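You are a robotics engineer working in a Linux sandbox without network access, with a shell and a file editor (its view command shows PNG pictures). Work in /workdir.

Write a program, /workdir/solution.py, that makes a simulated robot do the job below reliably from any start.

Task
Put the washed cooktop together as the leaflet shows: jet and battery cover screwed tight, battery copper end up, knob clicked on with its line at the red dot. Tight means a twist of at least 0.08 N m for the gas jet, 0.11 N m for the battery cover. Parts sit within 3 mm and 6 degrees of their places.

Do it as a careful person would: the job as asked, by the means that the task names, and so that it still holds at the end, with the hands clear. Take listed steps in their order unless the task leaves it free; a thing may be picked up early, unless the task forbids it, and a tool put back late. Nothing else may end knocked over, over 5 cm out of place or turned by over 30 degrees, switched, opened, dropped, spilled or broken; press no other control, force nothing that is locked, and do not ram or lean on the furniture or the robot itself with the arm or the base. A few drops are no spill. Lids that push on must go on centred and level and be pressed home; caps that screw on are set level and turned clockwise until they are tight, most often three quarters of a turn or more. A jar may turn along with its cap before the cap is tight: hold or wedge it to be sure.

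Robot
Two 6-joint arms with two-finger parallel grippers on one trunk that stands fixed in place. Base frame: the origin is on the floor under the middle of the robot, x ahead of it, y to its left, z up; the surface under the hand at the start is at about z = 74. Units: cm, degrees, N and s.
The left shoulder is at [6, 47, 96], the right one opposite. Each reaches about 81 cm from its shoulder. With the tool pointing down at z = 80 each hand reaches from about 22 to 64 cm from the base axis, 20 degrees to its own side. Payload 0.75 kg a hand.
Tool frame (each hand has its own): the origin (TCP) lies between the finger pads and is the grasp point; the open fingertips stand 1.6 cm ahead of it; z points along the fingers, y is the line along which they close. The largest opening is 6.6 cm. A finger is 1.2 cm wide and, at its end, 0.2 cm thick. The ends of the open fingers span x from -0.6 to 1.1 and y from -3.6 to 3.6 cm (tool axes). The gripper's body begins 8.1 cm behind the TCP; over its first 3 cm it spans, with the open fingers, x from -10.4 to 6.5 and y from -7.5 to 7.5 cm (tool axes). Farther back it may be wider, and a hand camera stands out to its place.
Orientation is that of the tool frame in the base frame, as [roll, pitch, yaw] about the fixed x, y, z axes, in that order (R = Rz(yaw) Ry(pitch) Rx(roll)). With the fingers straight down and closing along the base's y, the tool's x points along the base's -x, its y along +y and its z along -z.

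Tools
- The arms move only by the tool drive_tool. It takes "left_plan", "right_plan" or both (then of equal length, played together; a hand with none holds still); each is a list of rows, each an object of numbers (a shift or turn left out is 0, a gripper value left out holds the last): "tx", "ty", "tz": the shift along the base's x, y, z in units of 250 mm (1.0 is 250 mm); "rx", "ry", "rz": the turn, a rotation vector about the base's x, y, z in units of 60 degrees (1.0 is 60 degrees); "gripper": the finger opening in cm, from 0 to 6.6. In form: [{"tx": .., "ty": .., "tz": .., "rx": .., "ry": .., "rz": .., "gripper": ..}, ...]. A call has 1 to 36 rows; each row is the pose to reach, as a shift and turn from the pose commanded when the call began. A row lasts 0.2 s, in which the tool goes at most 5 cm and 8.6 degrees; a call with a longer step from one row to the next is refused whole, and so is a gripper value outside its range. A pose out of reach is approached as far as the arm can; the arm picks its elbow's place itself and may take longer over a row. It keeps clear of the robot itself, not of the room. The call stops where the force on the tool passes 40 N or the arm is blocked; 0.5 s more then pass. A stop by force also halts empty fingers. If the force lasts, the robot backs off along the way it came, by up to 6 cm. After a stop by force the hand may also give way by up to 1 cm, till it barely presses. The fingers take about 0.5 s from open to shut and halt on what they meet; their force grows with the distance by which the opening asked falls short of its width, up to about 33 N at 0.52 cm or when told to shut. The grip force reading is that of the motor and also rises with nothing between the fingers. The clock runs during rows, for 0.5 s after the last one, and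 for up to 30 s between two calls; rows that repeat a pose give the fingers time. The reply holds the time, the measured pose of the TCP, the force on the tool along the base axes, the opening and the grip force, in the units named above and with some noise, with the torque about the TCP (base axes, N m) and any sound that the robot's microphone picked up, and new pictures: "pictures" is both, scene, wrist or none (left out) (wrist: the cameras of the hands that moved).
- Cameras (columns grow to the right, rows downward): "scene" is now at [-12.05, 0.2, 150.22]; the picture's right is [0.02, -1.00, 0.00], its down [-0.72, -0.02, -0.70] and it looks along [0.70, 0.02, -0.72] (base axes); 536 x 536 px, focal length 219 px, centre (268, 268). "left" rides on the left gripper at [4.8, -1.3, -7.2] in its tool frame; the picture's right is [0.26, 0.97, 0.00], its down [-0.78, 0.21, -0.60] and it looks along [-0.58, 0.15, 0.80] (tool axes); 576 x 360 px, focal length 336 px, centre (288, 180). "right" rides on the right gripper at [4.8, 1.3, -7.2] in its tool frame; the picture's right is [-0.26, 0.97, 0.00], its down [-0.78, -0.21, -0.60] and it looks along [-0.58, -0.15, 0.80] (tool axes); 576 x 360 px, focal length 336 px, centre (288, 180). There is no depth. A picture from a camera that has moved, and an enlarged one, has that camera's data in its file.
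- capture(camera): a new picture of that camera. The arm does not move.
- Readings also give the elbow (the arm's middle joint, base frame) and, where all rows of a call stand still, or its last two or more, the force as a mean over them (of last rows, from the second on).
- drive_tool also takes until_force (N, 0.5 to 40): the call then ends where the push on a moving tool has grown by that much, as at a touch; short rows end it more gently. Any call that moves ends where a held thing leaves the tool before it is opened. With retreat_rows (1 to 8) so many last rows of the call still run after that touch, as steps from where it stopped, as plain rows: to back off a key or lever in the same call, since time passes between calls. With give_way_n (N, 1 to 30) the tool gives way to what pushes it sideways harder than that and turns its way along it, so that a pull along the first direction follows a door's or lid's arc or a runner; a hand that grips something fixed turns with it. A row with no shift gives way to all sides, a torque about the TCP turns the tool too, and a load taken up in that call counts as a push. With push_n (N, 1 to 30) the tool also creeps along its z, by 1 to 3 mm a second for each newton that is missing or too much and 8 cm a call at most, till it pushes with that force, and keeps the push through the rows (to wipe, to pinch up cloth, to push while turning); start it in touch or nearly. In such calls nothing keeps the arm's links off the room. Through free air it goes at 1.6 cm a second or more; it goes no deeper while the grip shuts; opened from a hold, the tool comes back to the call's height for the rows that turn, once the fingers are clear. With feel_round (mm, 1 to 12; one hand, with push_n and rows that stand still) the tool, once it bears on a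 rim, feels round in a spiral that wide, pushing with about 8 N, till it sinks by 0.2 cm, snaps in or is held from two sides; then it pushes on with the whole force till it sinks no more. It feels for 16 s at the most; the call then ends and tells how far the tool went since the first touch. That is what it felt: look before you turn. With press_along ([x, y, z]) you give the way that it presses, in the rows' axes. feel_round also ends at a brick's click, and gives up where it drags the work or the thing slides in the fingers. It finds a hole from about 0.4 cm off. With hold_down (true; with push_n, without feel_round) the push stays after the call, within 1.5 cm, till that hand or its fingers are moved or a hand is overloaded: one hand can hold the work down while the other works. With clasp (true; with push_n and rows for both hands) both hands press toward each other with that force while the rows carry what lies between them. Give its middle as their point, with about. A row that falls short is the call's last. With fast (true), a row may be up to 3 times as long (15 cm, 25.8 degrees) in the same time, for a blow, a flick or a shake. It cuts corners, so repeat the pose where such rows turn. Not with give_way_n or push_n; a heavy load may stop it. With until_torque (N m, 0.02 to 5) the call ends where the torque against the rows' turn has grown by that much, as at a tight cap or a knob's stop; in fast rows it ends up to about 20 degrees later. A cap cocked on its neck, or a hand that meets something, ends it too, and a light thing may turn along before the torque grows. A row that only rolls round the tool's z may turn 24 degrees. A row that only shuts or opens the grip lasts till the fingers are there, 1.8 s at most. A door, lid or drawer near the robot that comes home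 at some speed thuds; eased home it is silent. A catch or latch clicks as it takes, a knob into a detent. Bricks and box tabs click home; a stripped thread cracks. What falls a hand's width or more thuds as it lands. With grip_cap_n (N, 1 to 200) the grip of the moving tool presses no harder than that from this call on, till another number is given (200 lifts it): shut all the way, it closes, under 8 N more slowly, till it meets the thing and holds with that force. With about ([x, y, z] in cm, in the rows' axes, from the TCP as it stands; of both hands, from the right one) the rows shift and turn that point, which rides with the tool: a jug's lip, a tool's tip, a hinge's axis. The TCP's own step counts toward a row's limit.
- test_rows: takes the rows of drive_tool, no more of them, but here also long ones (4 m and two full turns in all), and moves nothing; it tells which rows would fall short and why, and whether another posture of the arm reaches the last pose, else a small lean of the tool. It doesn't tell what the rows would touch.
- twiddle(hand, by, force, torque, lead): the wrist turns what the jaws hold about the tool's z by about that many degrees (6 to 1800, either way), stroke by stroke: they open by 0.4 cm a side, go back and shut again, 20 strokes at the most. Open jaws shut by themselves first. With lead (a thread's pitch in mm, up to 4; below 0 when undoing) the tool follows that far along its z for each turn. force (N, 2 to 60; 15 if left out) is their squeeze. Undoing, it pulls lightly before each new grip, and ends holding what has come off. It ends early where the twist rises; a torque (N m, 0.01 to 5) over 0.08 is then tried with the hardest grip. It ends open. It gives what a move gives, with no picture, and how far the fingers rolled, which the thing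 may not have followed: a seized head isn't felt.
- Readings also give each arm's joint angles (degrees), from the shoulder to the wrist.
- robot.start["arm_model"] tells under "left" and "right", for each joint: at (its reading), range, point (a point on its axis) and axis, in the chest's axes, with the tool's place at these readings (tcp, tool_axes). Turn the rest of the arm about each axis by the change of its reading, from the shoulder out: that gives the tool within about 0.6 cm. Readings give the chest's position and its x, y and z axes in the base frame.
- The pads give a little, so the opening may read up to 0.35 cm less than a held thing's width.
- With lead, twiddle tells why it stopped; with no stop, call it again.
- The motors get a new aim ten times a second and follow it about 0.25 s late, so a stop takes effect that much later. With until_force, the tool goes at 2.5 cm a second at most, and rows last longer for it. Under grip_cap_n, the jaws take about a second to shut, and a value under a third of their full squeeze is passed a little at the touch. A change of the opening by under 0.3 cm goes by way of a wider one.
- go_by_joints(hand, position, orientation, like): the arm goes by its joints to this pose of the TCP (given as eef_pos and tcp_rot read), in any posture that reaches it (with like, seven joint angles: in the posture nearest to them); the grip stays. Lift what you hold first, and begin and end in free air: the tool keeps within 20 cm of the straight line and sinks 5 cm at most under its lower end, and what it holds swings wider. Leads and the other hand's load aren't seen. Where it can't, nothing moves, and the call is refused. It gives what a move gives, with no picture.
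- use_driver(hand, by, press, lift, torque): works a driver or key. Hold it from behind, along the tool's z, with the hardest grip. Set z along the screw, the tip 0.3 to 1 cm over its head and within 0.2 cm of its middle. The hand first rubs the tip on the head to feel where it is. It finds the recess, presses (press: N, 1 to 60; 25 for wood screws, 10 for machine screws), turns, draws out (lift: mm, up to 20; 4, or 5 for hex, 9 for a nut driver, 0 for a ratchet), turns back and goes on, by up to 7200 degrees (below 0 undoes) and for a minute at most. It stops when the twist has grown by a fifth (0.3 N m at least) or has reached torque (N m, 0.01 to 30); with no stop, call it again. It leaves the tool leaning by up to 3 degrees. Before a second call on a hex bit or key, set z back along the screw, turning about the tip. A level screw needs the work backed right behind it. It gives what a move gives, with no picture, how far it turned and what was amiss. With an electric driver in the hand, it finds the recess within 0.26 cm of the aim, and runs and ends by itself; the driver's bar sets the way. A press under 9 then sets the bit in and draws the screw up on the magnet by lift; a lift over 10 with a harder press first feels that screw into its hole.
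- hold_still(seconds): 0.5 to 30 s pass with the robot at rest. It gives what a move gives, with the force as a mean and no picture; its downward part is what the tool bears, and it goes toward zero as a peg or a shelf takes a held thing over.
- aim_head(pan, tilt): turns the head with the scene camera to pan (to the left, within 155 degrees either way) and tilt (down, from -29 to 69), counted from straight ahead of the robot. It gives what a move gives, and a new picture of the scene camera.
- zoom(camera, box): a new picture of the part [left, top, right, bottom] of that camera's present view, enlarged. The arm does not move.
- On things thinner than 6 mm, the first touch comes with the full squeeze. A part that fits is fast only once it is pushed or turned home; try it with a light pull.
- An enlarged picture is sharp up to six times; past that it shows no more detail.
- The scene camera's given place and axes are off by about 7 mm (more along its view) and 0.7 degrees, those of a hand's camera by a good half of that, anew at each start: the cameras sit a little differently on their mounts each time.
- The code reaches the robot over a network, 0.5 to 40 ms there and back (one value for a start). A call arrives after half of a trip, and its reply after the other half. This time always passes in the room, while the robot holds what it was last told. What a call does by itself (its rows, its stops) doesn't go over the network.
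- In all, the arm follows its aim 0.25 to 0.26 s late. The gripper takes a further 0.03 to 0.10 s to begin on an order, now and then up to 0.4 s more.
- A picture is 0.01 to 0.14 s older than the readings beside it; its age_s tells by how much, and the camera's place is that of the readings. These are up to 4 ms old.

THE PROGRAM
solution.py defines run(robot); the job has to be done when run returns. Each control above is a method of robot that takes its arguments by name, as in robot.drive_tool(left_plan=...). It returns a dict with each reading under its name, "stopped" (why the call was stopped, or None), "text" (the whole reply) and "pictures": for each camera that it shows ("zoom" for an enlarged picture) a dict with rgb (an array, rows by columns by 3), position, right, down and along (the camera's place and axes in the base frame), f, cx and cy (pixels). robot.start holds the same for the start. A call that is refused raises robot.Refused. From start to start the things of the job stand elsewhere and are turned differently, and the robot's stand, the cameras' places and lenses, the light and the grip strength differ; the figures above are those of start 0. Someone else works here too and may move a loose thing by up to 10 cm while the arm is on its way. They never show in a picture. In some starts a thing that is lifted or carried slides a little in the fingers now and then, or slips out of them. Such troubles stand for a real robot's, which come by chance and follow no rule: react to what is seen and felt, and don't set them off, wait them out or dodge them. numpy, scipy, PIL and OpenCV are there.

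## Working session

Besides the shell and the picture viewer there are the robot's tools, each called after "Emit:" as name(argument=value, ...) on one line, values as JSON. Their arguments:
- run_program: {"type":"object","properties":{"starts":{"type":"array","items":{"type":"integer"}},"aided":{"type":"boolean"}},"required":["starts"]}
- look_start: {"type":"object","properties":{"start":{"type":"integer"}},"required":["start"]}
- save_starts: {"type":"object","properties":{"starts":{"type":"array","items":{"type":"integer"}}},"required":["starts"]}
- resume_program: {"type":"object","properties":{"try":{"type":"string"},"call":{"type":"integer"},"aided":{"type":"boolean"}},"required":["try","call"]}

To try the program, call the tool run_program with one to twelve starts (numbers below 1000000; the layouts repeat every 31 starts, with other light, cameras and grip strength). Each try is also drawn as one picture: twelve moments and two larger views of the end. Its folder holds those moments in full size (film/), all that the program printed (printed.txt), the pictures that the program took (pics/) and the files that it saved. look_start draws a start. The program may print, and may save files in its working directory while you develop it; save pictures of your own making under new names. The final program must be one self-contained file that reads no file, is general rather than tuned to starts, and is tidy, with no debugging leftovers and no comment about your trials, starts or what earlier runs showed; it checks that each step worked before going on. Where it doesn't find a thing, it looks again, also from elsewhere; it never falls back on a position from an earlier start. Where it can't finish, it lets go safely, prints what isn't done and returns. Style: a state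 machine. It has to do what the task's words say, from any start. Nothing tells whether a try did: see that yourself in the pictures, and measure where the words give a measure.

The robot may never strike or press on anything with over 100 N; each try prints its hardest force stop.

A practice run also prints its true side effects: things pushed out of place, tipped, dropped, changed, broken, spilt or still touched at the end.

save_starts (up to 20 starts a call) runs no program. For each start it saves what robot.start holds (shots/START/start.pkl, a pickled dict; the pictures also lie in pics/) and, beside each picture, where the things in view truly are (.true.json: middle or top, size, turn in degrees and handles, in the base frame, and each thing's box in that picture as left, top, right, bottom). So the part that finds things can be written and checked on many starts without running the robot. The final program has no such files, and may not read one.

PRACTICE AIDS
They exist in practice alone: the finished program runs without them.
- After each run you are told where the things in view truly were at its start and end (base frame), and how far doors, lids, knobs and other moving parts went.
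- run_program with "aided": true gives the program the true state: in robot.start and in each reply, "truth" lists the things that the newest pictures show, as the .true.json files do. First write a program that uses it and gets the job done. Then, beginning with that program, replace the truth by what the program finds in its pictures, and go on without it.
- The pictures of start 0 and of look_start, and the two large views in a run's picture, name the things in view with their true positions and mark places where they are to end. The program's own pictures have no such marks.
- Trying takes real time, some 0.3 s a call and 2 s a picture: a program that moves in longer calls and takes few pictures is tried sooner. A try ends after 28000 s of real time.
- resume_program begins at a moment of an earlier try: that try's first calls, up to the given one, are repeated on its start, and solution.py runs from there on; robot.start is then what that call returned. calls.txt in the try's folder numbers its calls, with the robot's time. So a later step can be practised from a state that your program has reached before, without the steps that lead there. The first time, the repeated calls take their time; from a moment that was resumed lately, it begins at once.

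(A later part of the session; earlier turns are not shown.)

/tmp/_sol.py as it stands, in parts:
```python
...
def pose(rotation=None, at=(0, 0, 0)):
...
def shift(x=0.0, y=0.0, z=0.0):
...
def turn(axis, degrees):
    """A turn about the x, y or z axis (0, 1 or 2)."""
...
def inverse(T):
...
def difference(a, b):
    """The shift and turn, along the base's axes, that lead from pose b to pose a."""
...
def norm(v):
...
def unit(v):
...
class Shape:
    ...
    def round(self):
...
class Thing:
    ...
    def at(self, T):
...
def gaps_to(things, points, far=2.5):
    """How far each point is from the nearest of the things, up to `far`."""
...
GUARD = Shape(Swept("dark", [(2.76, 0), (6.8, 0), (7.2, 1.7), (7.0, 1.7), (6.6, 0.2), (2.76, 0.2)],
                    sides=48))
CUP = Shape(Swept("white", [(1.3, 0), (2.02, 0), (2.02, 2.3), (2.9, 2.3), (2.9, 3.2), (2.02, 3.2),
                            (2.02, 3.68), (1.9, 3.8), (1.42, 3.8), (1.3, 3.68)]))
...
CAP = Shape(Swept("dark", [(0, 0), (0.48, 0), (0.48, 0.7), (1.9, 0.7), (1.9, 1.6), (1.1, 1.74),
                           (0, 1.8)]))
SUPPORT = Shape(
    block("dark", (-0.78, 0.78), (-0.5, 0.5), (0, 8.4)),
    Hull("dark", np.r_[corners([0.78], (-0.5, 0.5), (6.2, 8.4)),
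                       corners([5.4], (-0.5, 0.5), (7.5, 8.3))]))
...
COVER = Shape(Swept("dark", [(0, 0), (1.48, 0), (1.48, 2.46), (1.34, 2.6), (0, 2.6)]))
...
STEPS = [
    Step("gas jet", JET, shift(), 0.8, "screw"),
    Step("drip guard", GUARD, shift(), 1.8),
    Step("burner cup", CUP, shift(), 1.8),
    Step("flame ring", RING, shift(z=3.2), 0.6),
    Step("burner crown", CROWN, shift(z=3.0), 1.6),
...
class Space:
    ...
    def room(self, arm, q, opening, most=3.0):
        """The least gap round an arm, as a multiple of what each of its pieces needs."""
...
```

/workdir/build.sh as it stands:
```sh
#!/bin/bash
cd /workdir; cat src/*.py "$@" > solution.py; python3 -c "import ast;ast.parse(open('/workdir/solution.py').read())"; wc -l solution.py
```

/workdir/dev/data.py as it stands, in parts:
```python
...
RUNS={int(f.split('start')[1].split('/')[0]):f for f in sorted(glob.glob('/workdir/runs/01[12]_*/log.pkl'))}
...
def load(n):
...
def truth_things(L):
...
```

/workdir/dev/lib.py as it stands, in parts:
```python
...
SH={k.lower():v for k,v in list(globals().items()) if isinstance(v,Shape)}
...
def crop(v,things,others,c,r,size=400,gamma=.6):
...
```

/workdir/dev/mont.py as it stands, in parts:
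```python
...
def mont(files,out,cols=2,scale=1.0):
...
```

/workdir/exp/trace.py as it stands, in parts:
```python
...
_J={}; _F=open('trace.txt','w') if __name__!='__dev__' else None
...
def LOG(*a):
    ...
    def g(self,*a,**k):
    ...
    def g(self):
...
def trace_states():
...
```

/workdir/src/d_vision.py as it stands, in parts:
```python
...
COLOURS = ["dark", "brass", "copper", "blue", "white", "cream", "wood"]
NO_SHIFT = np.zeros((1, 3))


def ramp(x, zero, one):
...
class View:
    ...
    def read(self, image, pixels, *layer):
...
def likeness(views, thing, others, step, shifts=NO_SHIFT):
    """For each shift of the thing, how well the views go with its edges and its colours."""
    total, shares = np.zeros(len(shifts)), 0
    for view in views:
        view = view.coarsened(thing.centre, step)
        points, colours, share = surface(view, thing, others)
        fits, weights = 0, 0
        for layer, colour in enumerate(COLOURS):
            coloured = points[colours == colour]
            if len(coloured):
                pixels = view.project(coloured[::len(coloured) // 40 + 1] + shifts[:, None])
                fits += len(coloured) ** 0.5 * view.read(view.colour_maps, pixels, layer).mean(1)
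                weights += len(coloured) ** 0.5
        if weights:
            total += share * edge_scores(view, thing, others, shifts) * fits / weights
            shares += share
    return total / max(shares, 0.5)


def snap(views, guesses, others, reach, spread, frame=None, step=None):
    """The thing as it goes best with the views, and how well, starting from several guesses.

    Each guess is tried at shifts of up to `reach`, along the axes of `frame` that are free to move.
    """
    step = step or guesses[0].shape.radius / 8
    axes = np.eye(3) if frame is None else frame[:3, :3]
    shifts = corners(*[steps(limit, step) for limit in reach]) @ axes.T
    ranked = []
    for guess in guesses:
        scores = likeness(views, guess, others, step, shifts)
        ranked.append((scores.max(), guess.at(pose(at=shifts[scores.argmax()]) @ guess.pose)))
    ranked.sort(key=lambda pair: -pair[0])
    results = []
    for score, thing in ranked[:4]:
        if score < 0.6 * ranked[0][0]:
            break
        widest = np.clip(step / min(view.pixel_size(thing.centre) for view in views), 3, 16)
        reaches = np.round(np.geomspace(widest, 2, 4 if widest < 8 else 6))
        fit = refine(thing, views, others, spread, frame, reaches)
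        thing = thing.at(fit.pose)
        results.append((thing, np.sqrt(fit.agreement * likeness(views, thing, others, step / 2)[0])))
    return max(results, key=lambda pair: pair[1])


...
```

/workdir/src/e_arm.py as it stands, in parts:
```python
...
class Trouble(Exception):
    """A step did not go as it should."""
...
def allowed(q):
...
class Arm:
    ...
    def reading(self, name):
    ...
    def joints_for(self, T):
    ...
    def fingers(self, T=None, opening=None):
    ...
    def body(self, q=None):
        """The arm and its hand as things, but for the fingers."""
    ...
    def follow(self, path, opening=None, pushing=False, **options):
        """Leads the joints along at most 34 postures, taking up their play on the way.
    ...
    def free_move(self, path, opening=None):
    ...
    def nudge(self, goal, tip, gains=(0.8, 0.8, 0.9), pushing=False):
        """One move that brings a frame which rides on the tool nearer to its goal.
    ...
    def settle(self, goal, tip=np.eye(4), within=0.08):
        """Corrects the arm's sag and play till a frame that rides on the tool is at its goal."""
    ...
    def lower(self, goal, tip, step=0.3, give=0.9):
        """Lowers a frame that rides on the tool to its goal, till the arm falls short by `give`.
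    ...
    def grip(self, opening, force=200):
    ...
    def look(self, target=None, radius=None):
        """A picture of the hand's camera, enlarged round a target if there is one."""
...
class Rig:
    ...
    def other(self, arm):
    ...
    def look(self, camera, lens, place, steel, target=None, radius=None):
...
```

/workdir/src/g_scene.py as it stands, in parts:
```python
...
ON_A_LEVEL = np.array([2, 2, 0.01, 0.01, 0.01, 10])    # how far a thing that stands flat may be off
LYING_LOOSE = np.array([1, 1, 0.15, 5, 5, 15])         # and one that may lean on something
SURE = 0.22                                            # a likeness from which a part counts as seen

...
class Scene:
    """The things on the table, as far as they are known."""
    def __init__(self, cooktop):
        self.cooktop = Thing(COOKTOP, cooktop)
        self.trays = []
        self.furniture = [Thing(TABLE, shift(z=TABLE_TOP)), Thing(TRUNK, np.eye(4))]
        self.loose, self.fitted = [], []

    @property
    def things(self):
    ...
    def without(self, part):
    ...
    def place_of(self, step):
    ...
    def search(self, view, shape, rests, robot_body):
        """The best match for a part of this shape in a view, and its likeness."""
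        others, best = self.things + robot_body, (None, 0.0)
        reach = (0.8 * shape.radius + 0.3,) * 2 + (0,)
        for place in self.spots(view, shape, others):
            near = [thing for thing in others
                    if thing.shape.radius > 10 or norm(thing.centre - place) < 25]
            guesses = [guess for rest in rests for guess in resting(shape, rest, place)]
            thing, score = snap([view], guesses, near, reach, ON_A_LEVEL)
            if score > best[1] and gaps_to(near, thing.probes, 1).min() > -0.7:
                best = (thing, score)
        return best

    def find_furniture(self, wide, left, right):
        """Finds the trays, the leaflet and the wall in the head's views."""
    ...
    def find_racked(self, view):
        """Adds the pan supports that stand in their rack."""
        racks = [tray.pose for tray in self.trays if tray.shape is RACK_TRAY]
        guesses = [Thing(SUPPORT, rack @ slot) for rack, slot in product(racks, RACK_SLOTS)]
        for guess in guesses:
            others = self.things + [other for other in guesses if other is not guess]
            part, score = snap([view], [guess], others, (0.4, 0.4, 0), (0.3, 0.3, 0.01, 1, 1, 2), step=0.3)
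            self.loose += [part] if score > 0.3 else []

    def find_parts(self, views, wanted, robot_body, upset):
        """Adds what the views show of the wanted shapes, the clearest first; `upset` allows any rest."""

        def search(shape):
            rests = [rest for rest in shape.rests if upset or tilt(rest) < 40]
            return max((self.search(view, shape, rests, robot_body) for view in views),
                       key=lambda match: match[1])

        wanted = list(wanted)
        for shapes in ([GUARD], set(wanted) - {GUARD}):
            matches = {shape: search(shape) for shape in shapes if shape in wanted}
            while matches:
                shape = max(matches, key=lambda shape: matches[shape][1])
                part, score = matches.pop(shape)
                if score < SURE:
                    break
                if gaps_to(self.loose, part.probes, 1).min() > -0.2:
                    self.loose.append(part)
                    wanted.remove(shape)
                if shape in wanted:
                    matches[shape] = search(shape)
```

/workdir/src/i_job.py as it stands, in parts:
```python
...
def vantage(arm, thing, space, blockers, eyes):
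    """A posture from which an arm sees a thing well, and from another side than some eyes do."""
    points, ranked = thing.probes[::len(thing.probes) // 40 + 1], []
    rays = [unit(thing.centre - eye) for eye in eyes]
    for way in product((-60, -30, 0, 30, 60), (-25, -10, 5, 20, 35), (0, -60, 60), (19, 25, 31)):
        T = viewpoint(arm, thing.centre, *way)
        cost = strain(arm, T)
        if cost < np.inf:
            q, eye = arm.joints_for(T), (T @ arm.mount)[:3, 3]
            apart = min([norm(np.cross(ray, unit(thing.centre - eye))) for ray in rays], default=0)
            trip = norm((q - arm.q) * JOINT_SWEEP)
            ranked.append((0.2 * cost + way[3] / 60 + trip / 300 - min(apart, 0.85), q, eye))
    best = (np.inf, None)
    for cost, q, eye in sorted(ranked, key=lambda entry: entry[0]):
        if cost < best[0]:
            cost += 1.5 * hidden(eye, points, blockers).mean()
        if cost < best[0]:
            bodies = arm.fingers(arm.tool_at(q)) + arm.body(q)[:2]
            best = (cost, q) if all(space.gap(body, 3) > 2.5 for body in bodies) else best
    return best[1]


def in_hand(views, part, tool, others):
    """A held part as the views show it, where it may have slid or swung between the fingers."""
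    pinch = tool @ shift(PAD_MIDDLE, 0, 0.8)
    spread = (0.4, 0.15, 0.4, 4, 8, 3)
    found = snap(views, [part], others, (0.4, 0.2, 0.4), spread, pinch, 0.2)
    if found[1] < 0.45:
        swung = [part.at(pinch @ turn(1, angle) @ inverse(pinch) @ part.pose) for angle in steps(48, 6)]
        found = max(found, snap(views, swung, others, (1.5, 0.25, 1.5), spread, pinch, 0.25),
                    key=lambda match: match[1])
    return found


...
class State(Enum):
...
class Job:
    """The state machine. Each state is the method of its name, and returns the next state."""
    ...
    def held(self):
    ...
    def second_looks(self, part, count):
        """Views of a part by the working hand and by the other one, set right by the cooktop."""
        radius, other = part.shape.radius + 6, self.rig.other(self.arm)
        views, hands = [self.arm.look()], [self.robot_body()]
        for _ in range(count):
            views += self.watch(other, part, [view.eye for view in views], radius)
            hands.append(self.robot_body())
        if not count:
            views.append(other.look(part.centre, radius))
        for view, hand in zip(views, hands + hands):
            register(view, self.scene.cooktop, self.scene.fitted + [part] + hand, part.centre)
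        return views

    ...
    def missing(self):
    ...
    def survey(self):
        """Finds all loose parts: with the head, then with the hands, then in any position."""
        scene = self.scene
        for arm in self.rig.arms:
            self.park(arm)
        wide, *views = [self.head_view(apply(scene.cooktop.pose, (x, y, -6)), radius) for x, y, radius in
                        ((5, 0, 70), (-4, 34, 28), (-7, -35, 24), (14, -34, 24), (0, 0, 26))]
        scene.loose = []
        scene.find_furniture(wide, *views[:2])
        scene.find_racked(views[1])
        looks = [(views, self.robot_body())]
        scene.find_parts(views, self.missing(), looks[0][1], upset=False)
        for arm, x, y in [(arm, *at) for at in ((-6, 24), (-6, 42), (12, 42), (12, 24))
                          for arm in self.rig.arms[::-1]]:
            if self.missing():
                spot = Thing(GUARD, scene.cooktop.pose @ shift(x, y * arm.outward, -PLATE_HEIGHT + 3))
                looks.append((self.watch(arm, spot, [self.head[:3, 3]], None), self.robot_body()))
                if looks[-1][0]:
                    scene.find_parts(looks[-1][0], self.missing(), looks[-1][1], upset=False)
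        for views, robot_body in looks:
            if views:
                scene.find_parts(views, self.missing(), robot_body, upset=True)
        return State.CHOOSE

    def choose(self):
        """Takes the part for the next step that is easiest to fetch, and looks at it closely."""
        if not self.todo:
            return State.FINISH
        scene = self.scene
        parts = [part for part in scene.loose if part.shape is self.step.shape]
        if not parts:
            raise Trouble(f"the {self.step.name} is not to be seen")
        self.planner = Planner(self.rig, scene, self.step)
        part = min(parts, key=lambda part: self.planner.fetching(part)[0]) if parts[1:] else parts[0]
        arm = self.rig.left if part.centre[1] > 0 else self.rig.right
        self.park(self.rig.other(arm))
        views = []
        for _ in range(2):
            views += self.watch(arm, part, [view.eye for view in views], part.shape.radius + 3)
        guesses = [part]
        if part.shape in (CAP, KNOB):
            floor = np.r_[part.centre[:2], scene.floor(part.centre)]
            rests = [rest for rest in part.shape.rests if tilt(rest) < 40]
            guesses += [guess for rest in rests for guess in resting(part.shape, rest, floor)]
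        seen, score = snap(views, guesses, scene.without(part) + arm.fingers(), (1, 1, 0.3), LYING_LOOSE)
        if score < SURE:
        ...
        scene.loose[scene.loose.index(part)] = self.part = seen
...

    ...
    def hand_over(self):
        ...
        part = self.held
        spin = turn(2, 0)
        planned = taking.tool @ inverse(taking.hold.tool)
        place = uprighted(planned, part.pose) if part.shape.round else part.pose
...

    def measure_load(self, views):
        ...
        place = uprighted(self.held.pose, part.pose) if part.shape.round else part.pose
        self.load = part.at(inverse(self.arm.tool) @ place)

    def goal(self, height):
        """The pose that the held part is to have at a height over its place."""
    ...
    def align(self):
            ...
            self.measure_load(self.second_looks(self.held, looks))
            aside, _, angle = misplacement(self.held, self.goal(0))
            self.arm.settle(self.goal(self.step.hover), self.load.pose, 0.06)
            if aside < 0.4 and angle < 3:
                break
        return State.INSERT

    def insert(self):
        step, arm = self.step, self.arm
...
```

```bash
cd /workdir && sed -i 's/for score, thing in ranked\[:4\]:/for score, thing in ranked[:6]:/; s/if score < 0.6 \* ranked\[0\]\[0\]:/if score < 0.7 * ranked[0][0]:/' src/d_vision.py && sed -i 's/^SURE = 0.22  /SURE = 0.36  /' src/g_scene.py && cat > /tmp/t8.py <<'E'
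exec(open('/workdir/dev/data.py').read())
N={id(v):k for k,v in SH.items()}
for n in list(RUNS)[int(sys.argv[1])::2]:
    L=load(n); sc=Scene(L['W']); hv=L['hv']; t=time.time(); sc.find_furniture(hv[0],hv[2],hv[3]); sc.find_racked(hv[3]); ns=len(sc.loose)
    want=[s.shape for s in STEPS if s.shape is not SUPPORT]; sc.find_parts(hv[2:],want,[],False); TT=truth_things(L); o=[]
    for p in sc.loose[ns:]:
        tr=[x for _,x in TT if x.shape is p.shape]; e=norm((p.centre-tr[0].centre)[:2]) if tr else -1
        s=max(snap([v],[p],sc.without(p),(0,0,0),ON_A_LEVEL)[1] for v in hv[2:]); o.append('%s %.2f'%(N[id(p.shape)],s)+(' ERR%.1f'%e if e>1.6 else ''))
    fs=[(N[id(S)],round(max(sc.search(v,S,S.rests,[])[1] for v in hv[2:]),2)) for S in set(want)|{SUPPORT}]
    print(n,len(sc.furniture),ns,*o,'| missing',[N[id(s)] for s in want if s not in [p.shape for p in sc.loose]],'false',[(a,float(b)) for a,b in fs if b>.25],round(time.time()-t),flush=True)
E
python3 /tmp/t8.py 0 & python3 /tmp/t8.py 1; wait
```

```text
27 3 5 guard 0.62 jet 0.76 cap 0.74 cover 0.72 crown 0.70 ring 0.66 battery 0.63 knob 0.62 cup 0.53 | missing [] false [('support', 0.7), ('guard', 0.28), ('cover', 0.58), ('cap', 0.46), ('battery', 0.41), ('cup', 0.31), ('knob', 0.47)] 79
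3 3 5 guard 0.60 cover 0.74 cap 0.74 jet 0.73 knob 0.67 crown 0.68 ring 0.67 battery 0.65 cup 0.49 | missing [] false [('support', 0.51), ('cover', 0.37), ('cap', 0.31), ('cup', 0.32), ('knob', 0.33)] 85
1 4 5 guard 0.62 cap 0.77 jet 0.76 cover 0.73 crown 0.72 knob 0.71 ring 0.66 battery 0.61 cup 0.49 | missing [] false [('support', 0.73), ('guard', 0.28), ('cover', 0.56), ('cap', 0.58), ('cup', 0.29), ('knob', 0.4)] 90
11 4 5 guard 0.60 cap 0.75 ERR1.7 cover 0.70 ring 0.69 knob 0.70 jet 0.69 crown 0.69 cup 0.52 | missing ['battery'] false [('support', 0.73), ('cover', 0.54), ('cap', 0.57), ('battery', 0.3), ('cup', 0.33), ('knob', 0.5)] 89
12 4 5 guard 0.60 jet 0.77 cap 0.76 crown 0.72 cover 0.70 knob 0.71 ring 0.61 battery 0.60 cup 0.50 | missing [] false [('support', 0.7), ('cover', 0.48), ('cap', 0.56), ('cup', 0.34), ('knob', 0.55)] 87
20 4 5 guard 0.60 cap 0.76 jet 0.71 cover 0.71 crown 0.69 knob 0.67 ring 0.66 battery 0.65 cup 0.54 | missing [] false [('support', 0.54), ('crown', 0.26), ('cover', 0.48), ('cap', 0.5), ('jet', 0.32), ('battery', 0.29), ('cup', 0.36), ('knob', 0.48)] 90
23 4 5 guard 0.63 cap 0.78 crown 0.75 cover 0.74 jet 0.73 ring 0.69 knob 0.66 battery 0.64 cup 0.46 | missing [] false [('support', 0.74), ('cover', 0.5), ('cap', 0.45), ('cup', 0.32), ('knob', 0.42)] 87
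30 4 5 guard 0.62 jet 0.78 cover 0.72 crown 0.73 ring 0.71 battery 0.64 cap 0.54 cup 0.50 | missing ['knob'] false [('support', 0.57), ('guard', 0.26), ('cover', 0.49), ('cap', 0.47), ('battery', 0.27), ('cup', 0.35), ('knob', 0.5)] 87
4 4 5 guard 0.59 cap 0.76 jet 0.73 knob 0.70 crown 0.70 cover 0.71 ring 0.68 battery 0.64 cup 0.50 | missing [] false [('support', 0.72), ('cover', 0.55), ('cap', 0.43), ('cup', 0.3), ('knob', 0.36)] 88
9 4 5 guard 0.60 cap 0.80 crown 0.75 jet 0.74 cover 0.73 knob 0.71 battery 0.65 ring 0.62 cup 0.52 | missing [] false [('support', 0.55), ('cover', 0.35), ('cap', 0.39), ('cup', 0.39)] 91
```

```bash
cd /workdir && cat > /tmp/t9.py <<'E'
exec(open('/workdir/dev/data.py').read())
N={id(v):k for k,v in SH.items()}; ims=[]
for n in (1,20):
    L=load(n); sc=Scene(L['W']); hv=L['hv']; sc.find_furniture(hv[0],hv[2],hv[3]); sc.find_racked(hv[3])
    want=[s.shape for s in STEPS if s.shape is not SUPPORT]; sc.find_parts(hv[2:],want,[],False)
    L['rig'].reply.update(L['head'][2]['reply']); body=[b for a in L['rig'].arms for b in a.fingers()+a.body()]
    for S in (SUPPORT,CAP,COVER):
        t=time.time(); (th,s),v=max(((sc.search(v,S,S.rests,body),v) for v in hv[2:]),key=lambda r:r[0][1]); print(n,N[id(S)],s,th and th.centre,time.time()-t)
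        if th: ims.append(crop(v,[th],sc.things+body,th.centre,9,260))
mont(ims,'/tmp/a.png',6)
E
python3 /tmp/t9.py
```

```text
1 support 0.7328192517935332 [ 39.86 -37.6   78.6 ] 20.16495943069458
1 cap 0.5800091342560911 [ 51.92 -17.07  75.02] 7.056881666183472
1 cover 0.5591617595015788 [ 51.61 -17.16  75.48] 6.605241298675537
20 support 0.5395553970832114 [ 32.44 -44.05  78.6 ] 18.923417568206787
20 cap 0.5035033745705669 [ 56.55 -59.24  75.9 ] 6.615837812423706
20 cover 0.4808631986405874 [ 34.37 -45.36  75.88] 6.436290979385376
```

View /tmp/a.png

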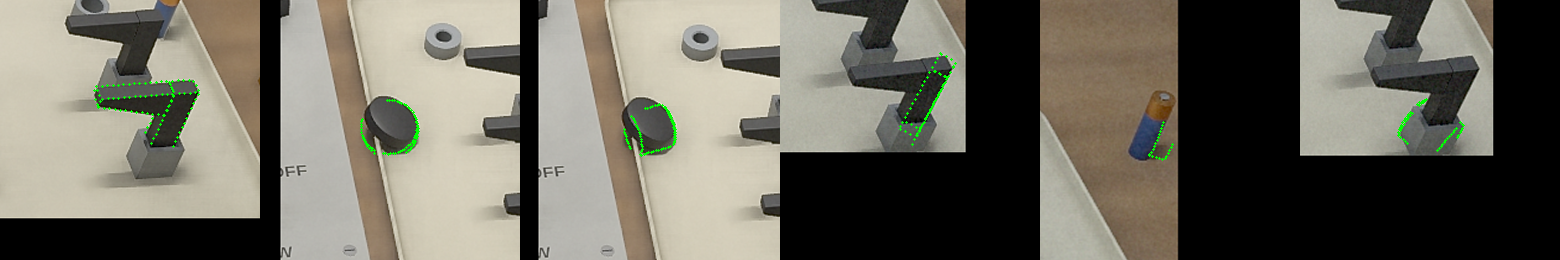

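```bash
cd /workdir && python3 - <<'E'
p='src/g_scene.py'; s=open(p).read()
s=s.replace('''            if score > best[1] and gaps_to(near, thing.probes, 1).min() > -0.7:
                best = (thing, score)
        return best
''','''            if score > best[1] and self.has_room_for(thing):
                best = (thing, score)
        return best

    def has_room_for(self, part):
        taken = self.loose + self.fitted + [thing for thing in self.mistaken if thing.shape is part.shape]
        gaps = gaps_to(taken, part.probes, 1)
        clear = gaps.min() > -0.3 and np.mean(gaps < 0.15) < 0.25
        return clear and gaps_to(self.things, part.probes, 1).min() > -0.6
''')
s=s.replace('''        self.loose, self.fitted = [], []
''','''        self.loose, self.fitted = [], []
        self.mistaken = []      # sightings that a closer look did not bear out
''')
s=s.replace('''    def find_parts(self, views, wanted, robot_body, upset):
        """Adds what the views show of the wanted shapes, the clearest first; `upset` allows any rest."""
''','''    def find_parts(self, views, wanted, robot_body, upset=False, least=CLEAR):
        """Adds what the views show of the wanted shapes, the clearest first; `upset` allows any rest."""
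''')
s=s.replace('''                if score < SURE:
                    break
                if gaps_to(self.loose, part.probes, 1).min() > -0.2:''','''                if score < least:
                    break
                if self.has_room_for(part):''')
s=s.replace("self.loose += [part] if score > 0.3 else []","self.loose += [part] if score > CLEAR - 0.1 else []")
import re
s=re.sub(r'SURE = .*\n','CLEAR, LIKELY = 0.56, 0.42      # scores from which a part counts as seen, when sought and when expected\n',s)
open(p,'w').write(s)

p='src/d_vision.py'; s=open(p).read()
s=s.replace('''    return total / max(shares, 0.5)
''','''    return total / max(shares, 0.5) / CONTRAST.get(thing.shape, 1)
''')
s=s.replace('''NO_SHIFT = np.zeros((1, 3))
''','''NO_SHIFT = np.zeros((1, 3))
CONTRAST = {CUP: 0.55, GUARD: 0.8}      # these have fainter edges than the other parts
''')
open(p,'w').write(s)

p='src/i_job.py'; s=open(p).read()
s=s.replace('SURE','LIKELY')
s=s.replace("(-25, -10, 5, 20, 35), (0, -60, 60)","(-25, -10, 5, 20, 35, 50), (0, -60, 60)")
s=s.replace('''            ranked.append((0.2 * cost + way[3] / 60 + trip / 300 - min(apart, 0.85), q, eye))''','''            steep = max(unit(eye - thing.centre)[2] - 0.5, 0) if eyes else 0
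            ranked.append((0.2 * cost + way[3] / 90 + trip / 300 + steep - min(apart, 0.8), q, eye))''')
s=s.replace("    if found[1] < 0.45:","    if found[1] < CLEAR + 0.04:")
s=s.replace("radius, other = part.shape.radius + 6,","radius, other = part.shape.radius + 3,")
s=s.replace("(1, 1, 0.3), LYING_LOOSE)","(1, 1, 0), LYING_LOOSE)")
s=s.replace('''        if score < LIKELY:
            raise Trouble(f"the {self.step.name} is not where it was")
        scene.loose[''','''        if score < LIKELY:
            scene.mistaken.append(part)
            raise Trouble(f"the {self.step.name} is not where it was")
        scene.loose[''')
s=s.replace('''        scene.find_parts(views, self.missing(), looks[0][1], upset=False)''','''        scene.find_parts(views, self.missing(), looks[0][1])''')
s=s.replace('''self.missing(), looks[-1][1], upset=False)''','''self.missing(), looks[-1][1])''')
s=s.replace('''        for views, robot_body in looks:
            if views:
                scene.find_parts(views, self.missing(), robot_body, upset=True)''','''        for least, (views, robot_body) in product((CLEAR, LIKELY), looks):
            if views:
                scene.find_parts(views, self.missing(), robot_body, True, least)''')
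s=s.replace('''        self.load = part.at(inverse(self.arm.tool) @ place)
''','''        self.load = part.at(inverse(self.arm.tool) @ place)
        self.berth = replace(self.berth, hold=replace(self.berth.hold, tool=inverse(self.load.pose)))
''')
s=s.replace('''            aside, _, angle = misplacement(self.held, self.goal(0))
            self.arm.settle(''','''            aside, _, angle = misplacement(self.held, self.goal(0))
            tool = self.goal(self.step.let_go) @ self.berth.hold.tool
            q = self.arm.joints_for(tool)
            if not allowed(q) or self.planner.space.room(self.arm, q, self.berth.hold.opening) < 0.4:
                self.troubles += 1
                return State.CARRY
            self.arm.settle(''')
s=s.replace('''        spin = turn(2, 0)
''','')
open(p,'w').write(s)
E
cat > exp/x1.py <<'E'
STEPS[:]=[STEPS[0]]+STEPS[11:]
def _truth(self,key):
    self.rig.other(self.arm).look(); return [{k:v for k,v in t.items() if k not in('size','box','name','foot_top_z')} for t in self.rig.reply.get('truth',[]) if key in t['name']]
def _screw(self):
    arm,step=self.arm,self.step; axis=pose(at=self.held.pose[:3,3]); start=arm.tool; S=self.berth.stroke; key=step.name.split()[-1]
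    LOG('stroke',S,_truth(self,key))
    for k in range(int(700/S)):
        T0=arm.tool; tq0=np.array(arm.reading('ft_torque'))
        angles=np.linspace(0,S,int(S/5)+1)[1:]
        st=arm.follow([arm.joints_for(axis@turn(2,-a)@inverse(axis)@start) for a in angles],pushing=True,until_torque=0.16)
        d=difference(arm.tool,T0); LOG('  turned',d[5],'off',self.held.pose[:3,3]-self.scene.place_of(step)[:3,3],'tq',tq0,np.array(arm.reading('ft_torque')),'F',np.array(arm.reading('force')),_truth(self,key))
        if st: LOG(self.rig.reply['text'][:600])
        if st and k>1 and abs(d[5])<20: break
        here=arm.tool; arm.follow([arm.q]); arm.grip(self.berth.hold.opening); start=shift(z=here[2,3]-start[2,3])@start
        arm.free_move([arm.joints_for(axis@turn(2,-a)@inverse(axis)@start) for a in np.linspace(-d[5],0,int(S/7)+2)[1:]])
        arm.settle(start,within=.1); arm.grip(0); arm.lower(shift(z=-1)@self.held.pose,self.load.pose,give=.5)
    return State.CHECK
def _click(self):
    arm=self.arm; g=self.goal(0)
    for k in range(12):
        arm.nudge(shift(z=self.held.pose[2,3]-g[2,3]-.4)@g,self.load.pose,(.3,.3,1),pushing=True)
        if 'click' in self.rig.reply['text'].lower(): LOG(self.rig.reply['text'][:700],list(self.rig.reply)); break
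    LOG(_truth(self,'knob'))
    return State.CHECK
Job.screw=_screw; Job.click=_click
_mis=misplacement
def misplacement(part,place):
    r=_mis(part,place); LOG('  misplacement',np.array(r))
    return (0,0,0) if _J['state']=='check' else r
STEPS[1].let_go=.3
_J['dump']=1
trace_states()
E
./build.sh exp/trace.py exp/x1.py
```

```text
2008 solution.py
```

Emit:
run_program(starts=[4,1], aided=true)

```text
start 4: the program crashed; ended at 146 s after 47 calls; force stops 0; side effects: none; picture: runs/016_start4/film.png
truly, at the start (base frame, cm): single-burner cooktop middle [43.0, -1.5, 78.3], turned -89.0 degrees; drip guard middle [50.6, 34.5, 75.2], turned -90.0 degrees; burner cup middle [33.0, 20.2, 76.3], turned 28.0 degrees; flame ring middle [37.1, 40.1, 75.1], turned 176.0 degrees; burner crown middle [42.9, 20.5, 75.9], turned -87.0 degrees; burner cap middle [53.8, -45.0, 75.4], turned 129.0 degrees; pan support finger middle [33.4, -25.8, 78.6], turned -88.0 degrees; pan support finger middle [39.4, -25.6, 78.6], turned -88.0 degrees; pan support finger middle [45.4, -25.3, 78.6], turned -88.0 degrees; pan support finger middle [34.0, -38.8, 78.6], turned -88.0 degrees; pan support finger middle [40.0, -38.6, 78.6], turned -88.0 degrees; igniter battery middle [46.1, -37.3, 76.9], turned -51.0 degrees; gas jet middle [71.0, -37.9, 75.0], turned 167.0 degrees; battery cover middle [39.3, 47.9, 75.3], turned 137.0 degrees; gas knob middle [51.7, -31.8, 75.8], turned -82.0 degrees; cream parts tray middle [44.6, 29.0, 74.8], turned -90.0 degrees
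truly, at the end (base frame, cm): single-burner cooktop middle [43.0, -1.5, 78.3], turned -89.0 degrees; drip guard middle [50.6, 34.5, 75.2], turned -90.0 degrees; burner cup middle [33.0, 20.2, 76.3], turned 28.0 degrees; flame ring middle [37.1, 40.1, 75.1], turned 176.0 degrees; burner crown middle [42.9, 20.5, 75.9], turned -87.0 degrees; burner cap middle [53.8, -45.0, 75.4], turned 129.0 degrees; pan support finger middle [33.4, -25.8, 78.6], turned -88.0 degrees; pan support finger middle [39.4, -25.6, 78.6], turned -88.0 degrees; pan support finger middle [45.4, -25.3, 78.6], turned -88.0 degrees; pan support finger middle [34.0, -38.8, 78.6], turned -88.0 degrees; pan support finger middle [40.0, -38.6, 78.6], turned -88.0 degrees; igniter battery middle [46.1, -37.3, 76.9], turned -51.0 degrees; gas jet middle [71.0, -37.9, 75.0], turned 167.0 degrees; battery cover middle [39.3, 47.9, 75.3], turned 137.0 degrees; gas knob middle [51.7, -31.8, 75.8], turned -82.0 degrees; cream parts tray middle [44.2, -32.2, 75.7], turned -88.0 degrees
Traceback (most recent call last):
  File "solution.py", line 1913, in run
    Job(robot).run()
    ~~~~~~~~~~~~~~^^
  File "solution.py", line 1590, in run
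    state = getattr(self, state.name.lower())()
  File "solution.py", line 1968, in g
    try: r=f(self)
           ~^^^^^^
  File "solution.py", line 1708, in survey
    looks.append((self.watch(arm, spot, [self.head[:3, 3]], None), self.robot_body()))
                  ~~~~~~~~~~^^^^^^^^^^^^^^^^^^^^^^^^^^^^^^^^^^^^^
  File "solution.py", line 1636, in watch
    return [arm.look(thing.centre, radius)]
            ~~~~~~~~^^^^^^^^^^^^^^^^^^^^^^
  File "solution.py", line 914, in look
    return self.rig.look(self.side, self.lens, lambda: self.tool @ self.mount, self.steel,
           ~~~~~~~~~~~~~^^^^^^^^^^^^^^^^^^^^^^^^^^^^^^^^^^^^^^^^^^^^^^^^^^^^^^^^^^^^^^^^^^
  File "solution.py", line 941, in look
    share = max(lens["f"] * radius * norm(p) / p[2] ** 2 / middle[1], 1 / 6)
                ~~~~~~~~~~^~~~~~~~
TypeError: unsupported operand type(s) for *: 'float' and 'NoneType'

start 1: the program crashed; ended at 138 s after 43 calls; force stops 0; side effects: none; picture: runs/016_start1/film.png
truly, at the start (base frame, cm): single-burner cooktop middle [52.3, -1.0, 78.3], turned -89.0 degrees; drip guard middle [58.6, 37.3, 75.2], turned -84.0 degrees; burner cup middle [41.0, 25.2, 76.3], turned 179.0 degrees; flame ring middle [50.0, 21.5, 75.1], turned -123.0 degrees; burner crown middle [36.4, 37.8, 75.9], turned 87.0 degrees; burner cap middle [51.8, -17.8, 75.4], turned 104.0 degrees; pan support finger middle [39.1, -25.1, 78.6], turned -90.0 degrees; pan support finger middle [45.1, -25.1, 78.6], turned -90.0 degrees; pan support finger middle [51.1, -25.1, 78.6], turned -90.0 degrees; pan support finger middle [39.1, -38.1, 78.6], turned -90.0 degrees; pan support finger middle [45.1, -38.1, 78.6], turned -90.0 degrees; gas jet middle [45.6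, -51.8, 75.0], turned 171.0 degrees; battery cover middle [42.7, 44.2, 75.7], turned 33.0 degrees; gas knob middle [78.0, -34.4, 75.4], turned -44.0 degrees; cream parts tray middle [49.6, -32.0, 75.7], turned -90.0 degrees
truly, at the end (base frame, cm): single-burner cooktop middle [52.3, -1.0, 78.3], turned -89.0 degrees; drip guard middle [58.6, 37.3, 75.2], turned -84.0 degrees; burner cup middle [41.0, 25.2, 76.3], turned 179.0 degrees; flame ring middle [50.0, 21.5, 75.1], turned -123.0 degrees; burner crown middle [36.4, 37.8, 75.9], turned 87.0 degrees; burner cap middle [51.8, -17.8, 75.4], turned 104.0 degrees; pan support finger middle [39.1, -25.1, 78.6], turned -90.0 degrees; pan support finger middle [45.1, -25.1, 78.6], turned -90.0 degrees; pan support finger middle [51.1, -25.1, 78.6], turned -90.0 degrees; pan support finger middle [39.1, -38.1, 78.6], turned -90.0 degrees; pan support finger middle [45.1, -38.1, 78.6], turned -90.0 degrees; igniter battery middle [50.6, -45.1, 76.9], turned 1.0 degrees; gas jet middle [45.6, -51.8, 75.0], turned 171.0 degrees; battery cover middle [42.7, 44.2, 75.7], turned 33.0 degrees; gas knob middle [78.0, -34.4, 75.4], turned -44.0 degrees; cream parts tray middle [49.6, -32.0, 75.7], turned -90.0 degrees
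Traceback (most recent call last):
  File "solution.py", line 1913, in run
    Job(robot).run()
    ~~~~~~~~~~~~~~^^
  File "solution.py", line 1590, in run
    state = getattr(self, state.name.lower())()
  File "solution.py", line 1968, in g
    try: r=f(self)
           ~^^^^^^
  File "solution.py", line 1708, in survey
    looks.append((self.watch(arm, spot, [self.head[:3, 3]], None), self.robot_body()))
                  ~~~~~~~~~~^^^^^^^^^^^^^^^^^^^^^^^^^^^^^^^^^^^^^
  File "solution.py", line 1636, in watch
    return [arm.look(thing.centre, radius)]
            ~~~~~~~~^^^^^^^^^^^^^^^^^^^^^^
  File "solution.py", line 914, in look
    return self.rig.look(self.side, self.lens, lambda: self.tool @ self.mount, self.steel,
           ~~~~~~~~~~~~~^^^^^^^^^^^^^^^^^^^^^^^^^^^^^^^^^^^^^^^^^^^^^^^^^^^^^^^^^^^^^^^^^^
  File "solution.py", line 941, in look
    share = max(lens["f"] * radius * norm(p) / p[2] ** 2 / middle[1], 1 / 6)
                ~~~~~~~~~~^~~~~~~~
TypeError: unsupported operand type(s) for *: 'float' and 'NoneType'
```

```bash
cd /workdir && ls && wc -l src/*.py
```

```text
build.sh
dev
exp
pics
runs
shots
solution.py
src
start0
tab.py
  107 src/a_math.py
  186 src/b_shapes.py
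  123 src/c_models.py
  283 src/d_vision.py
  250 src/e_arm.py
   49 src/f_calib.py
  161 src/g_scene.py
  346 src/h_plan.py
  408 src/i_job.py
 1913 total
```

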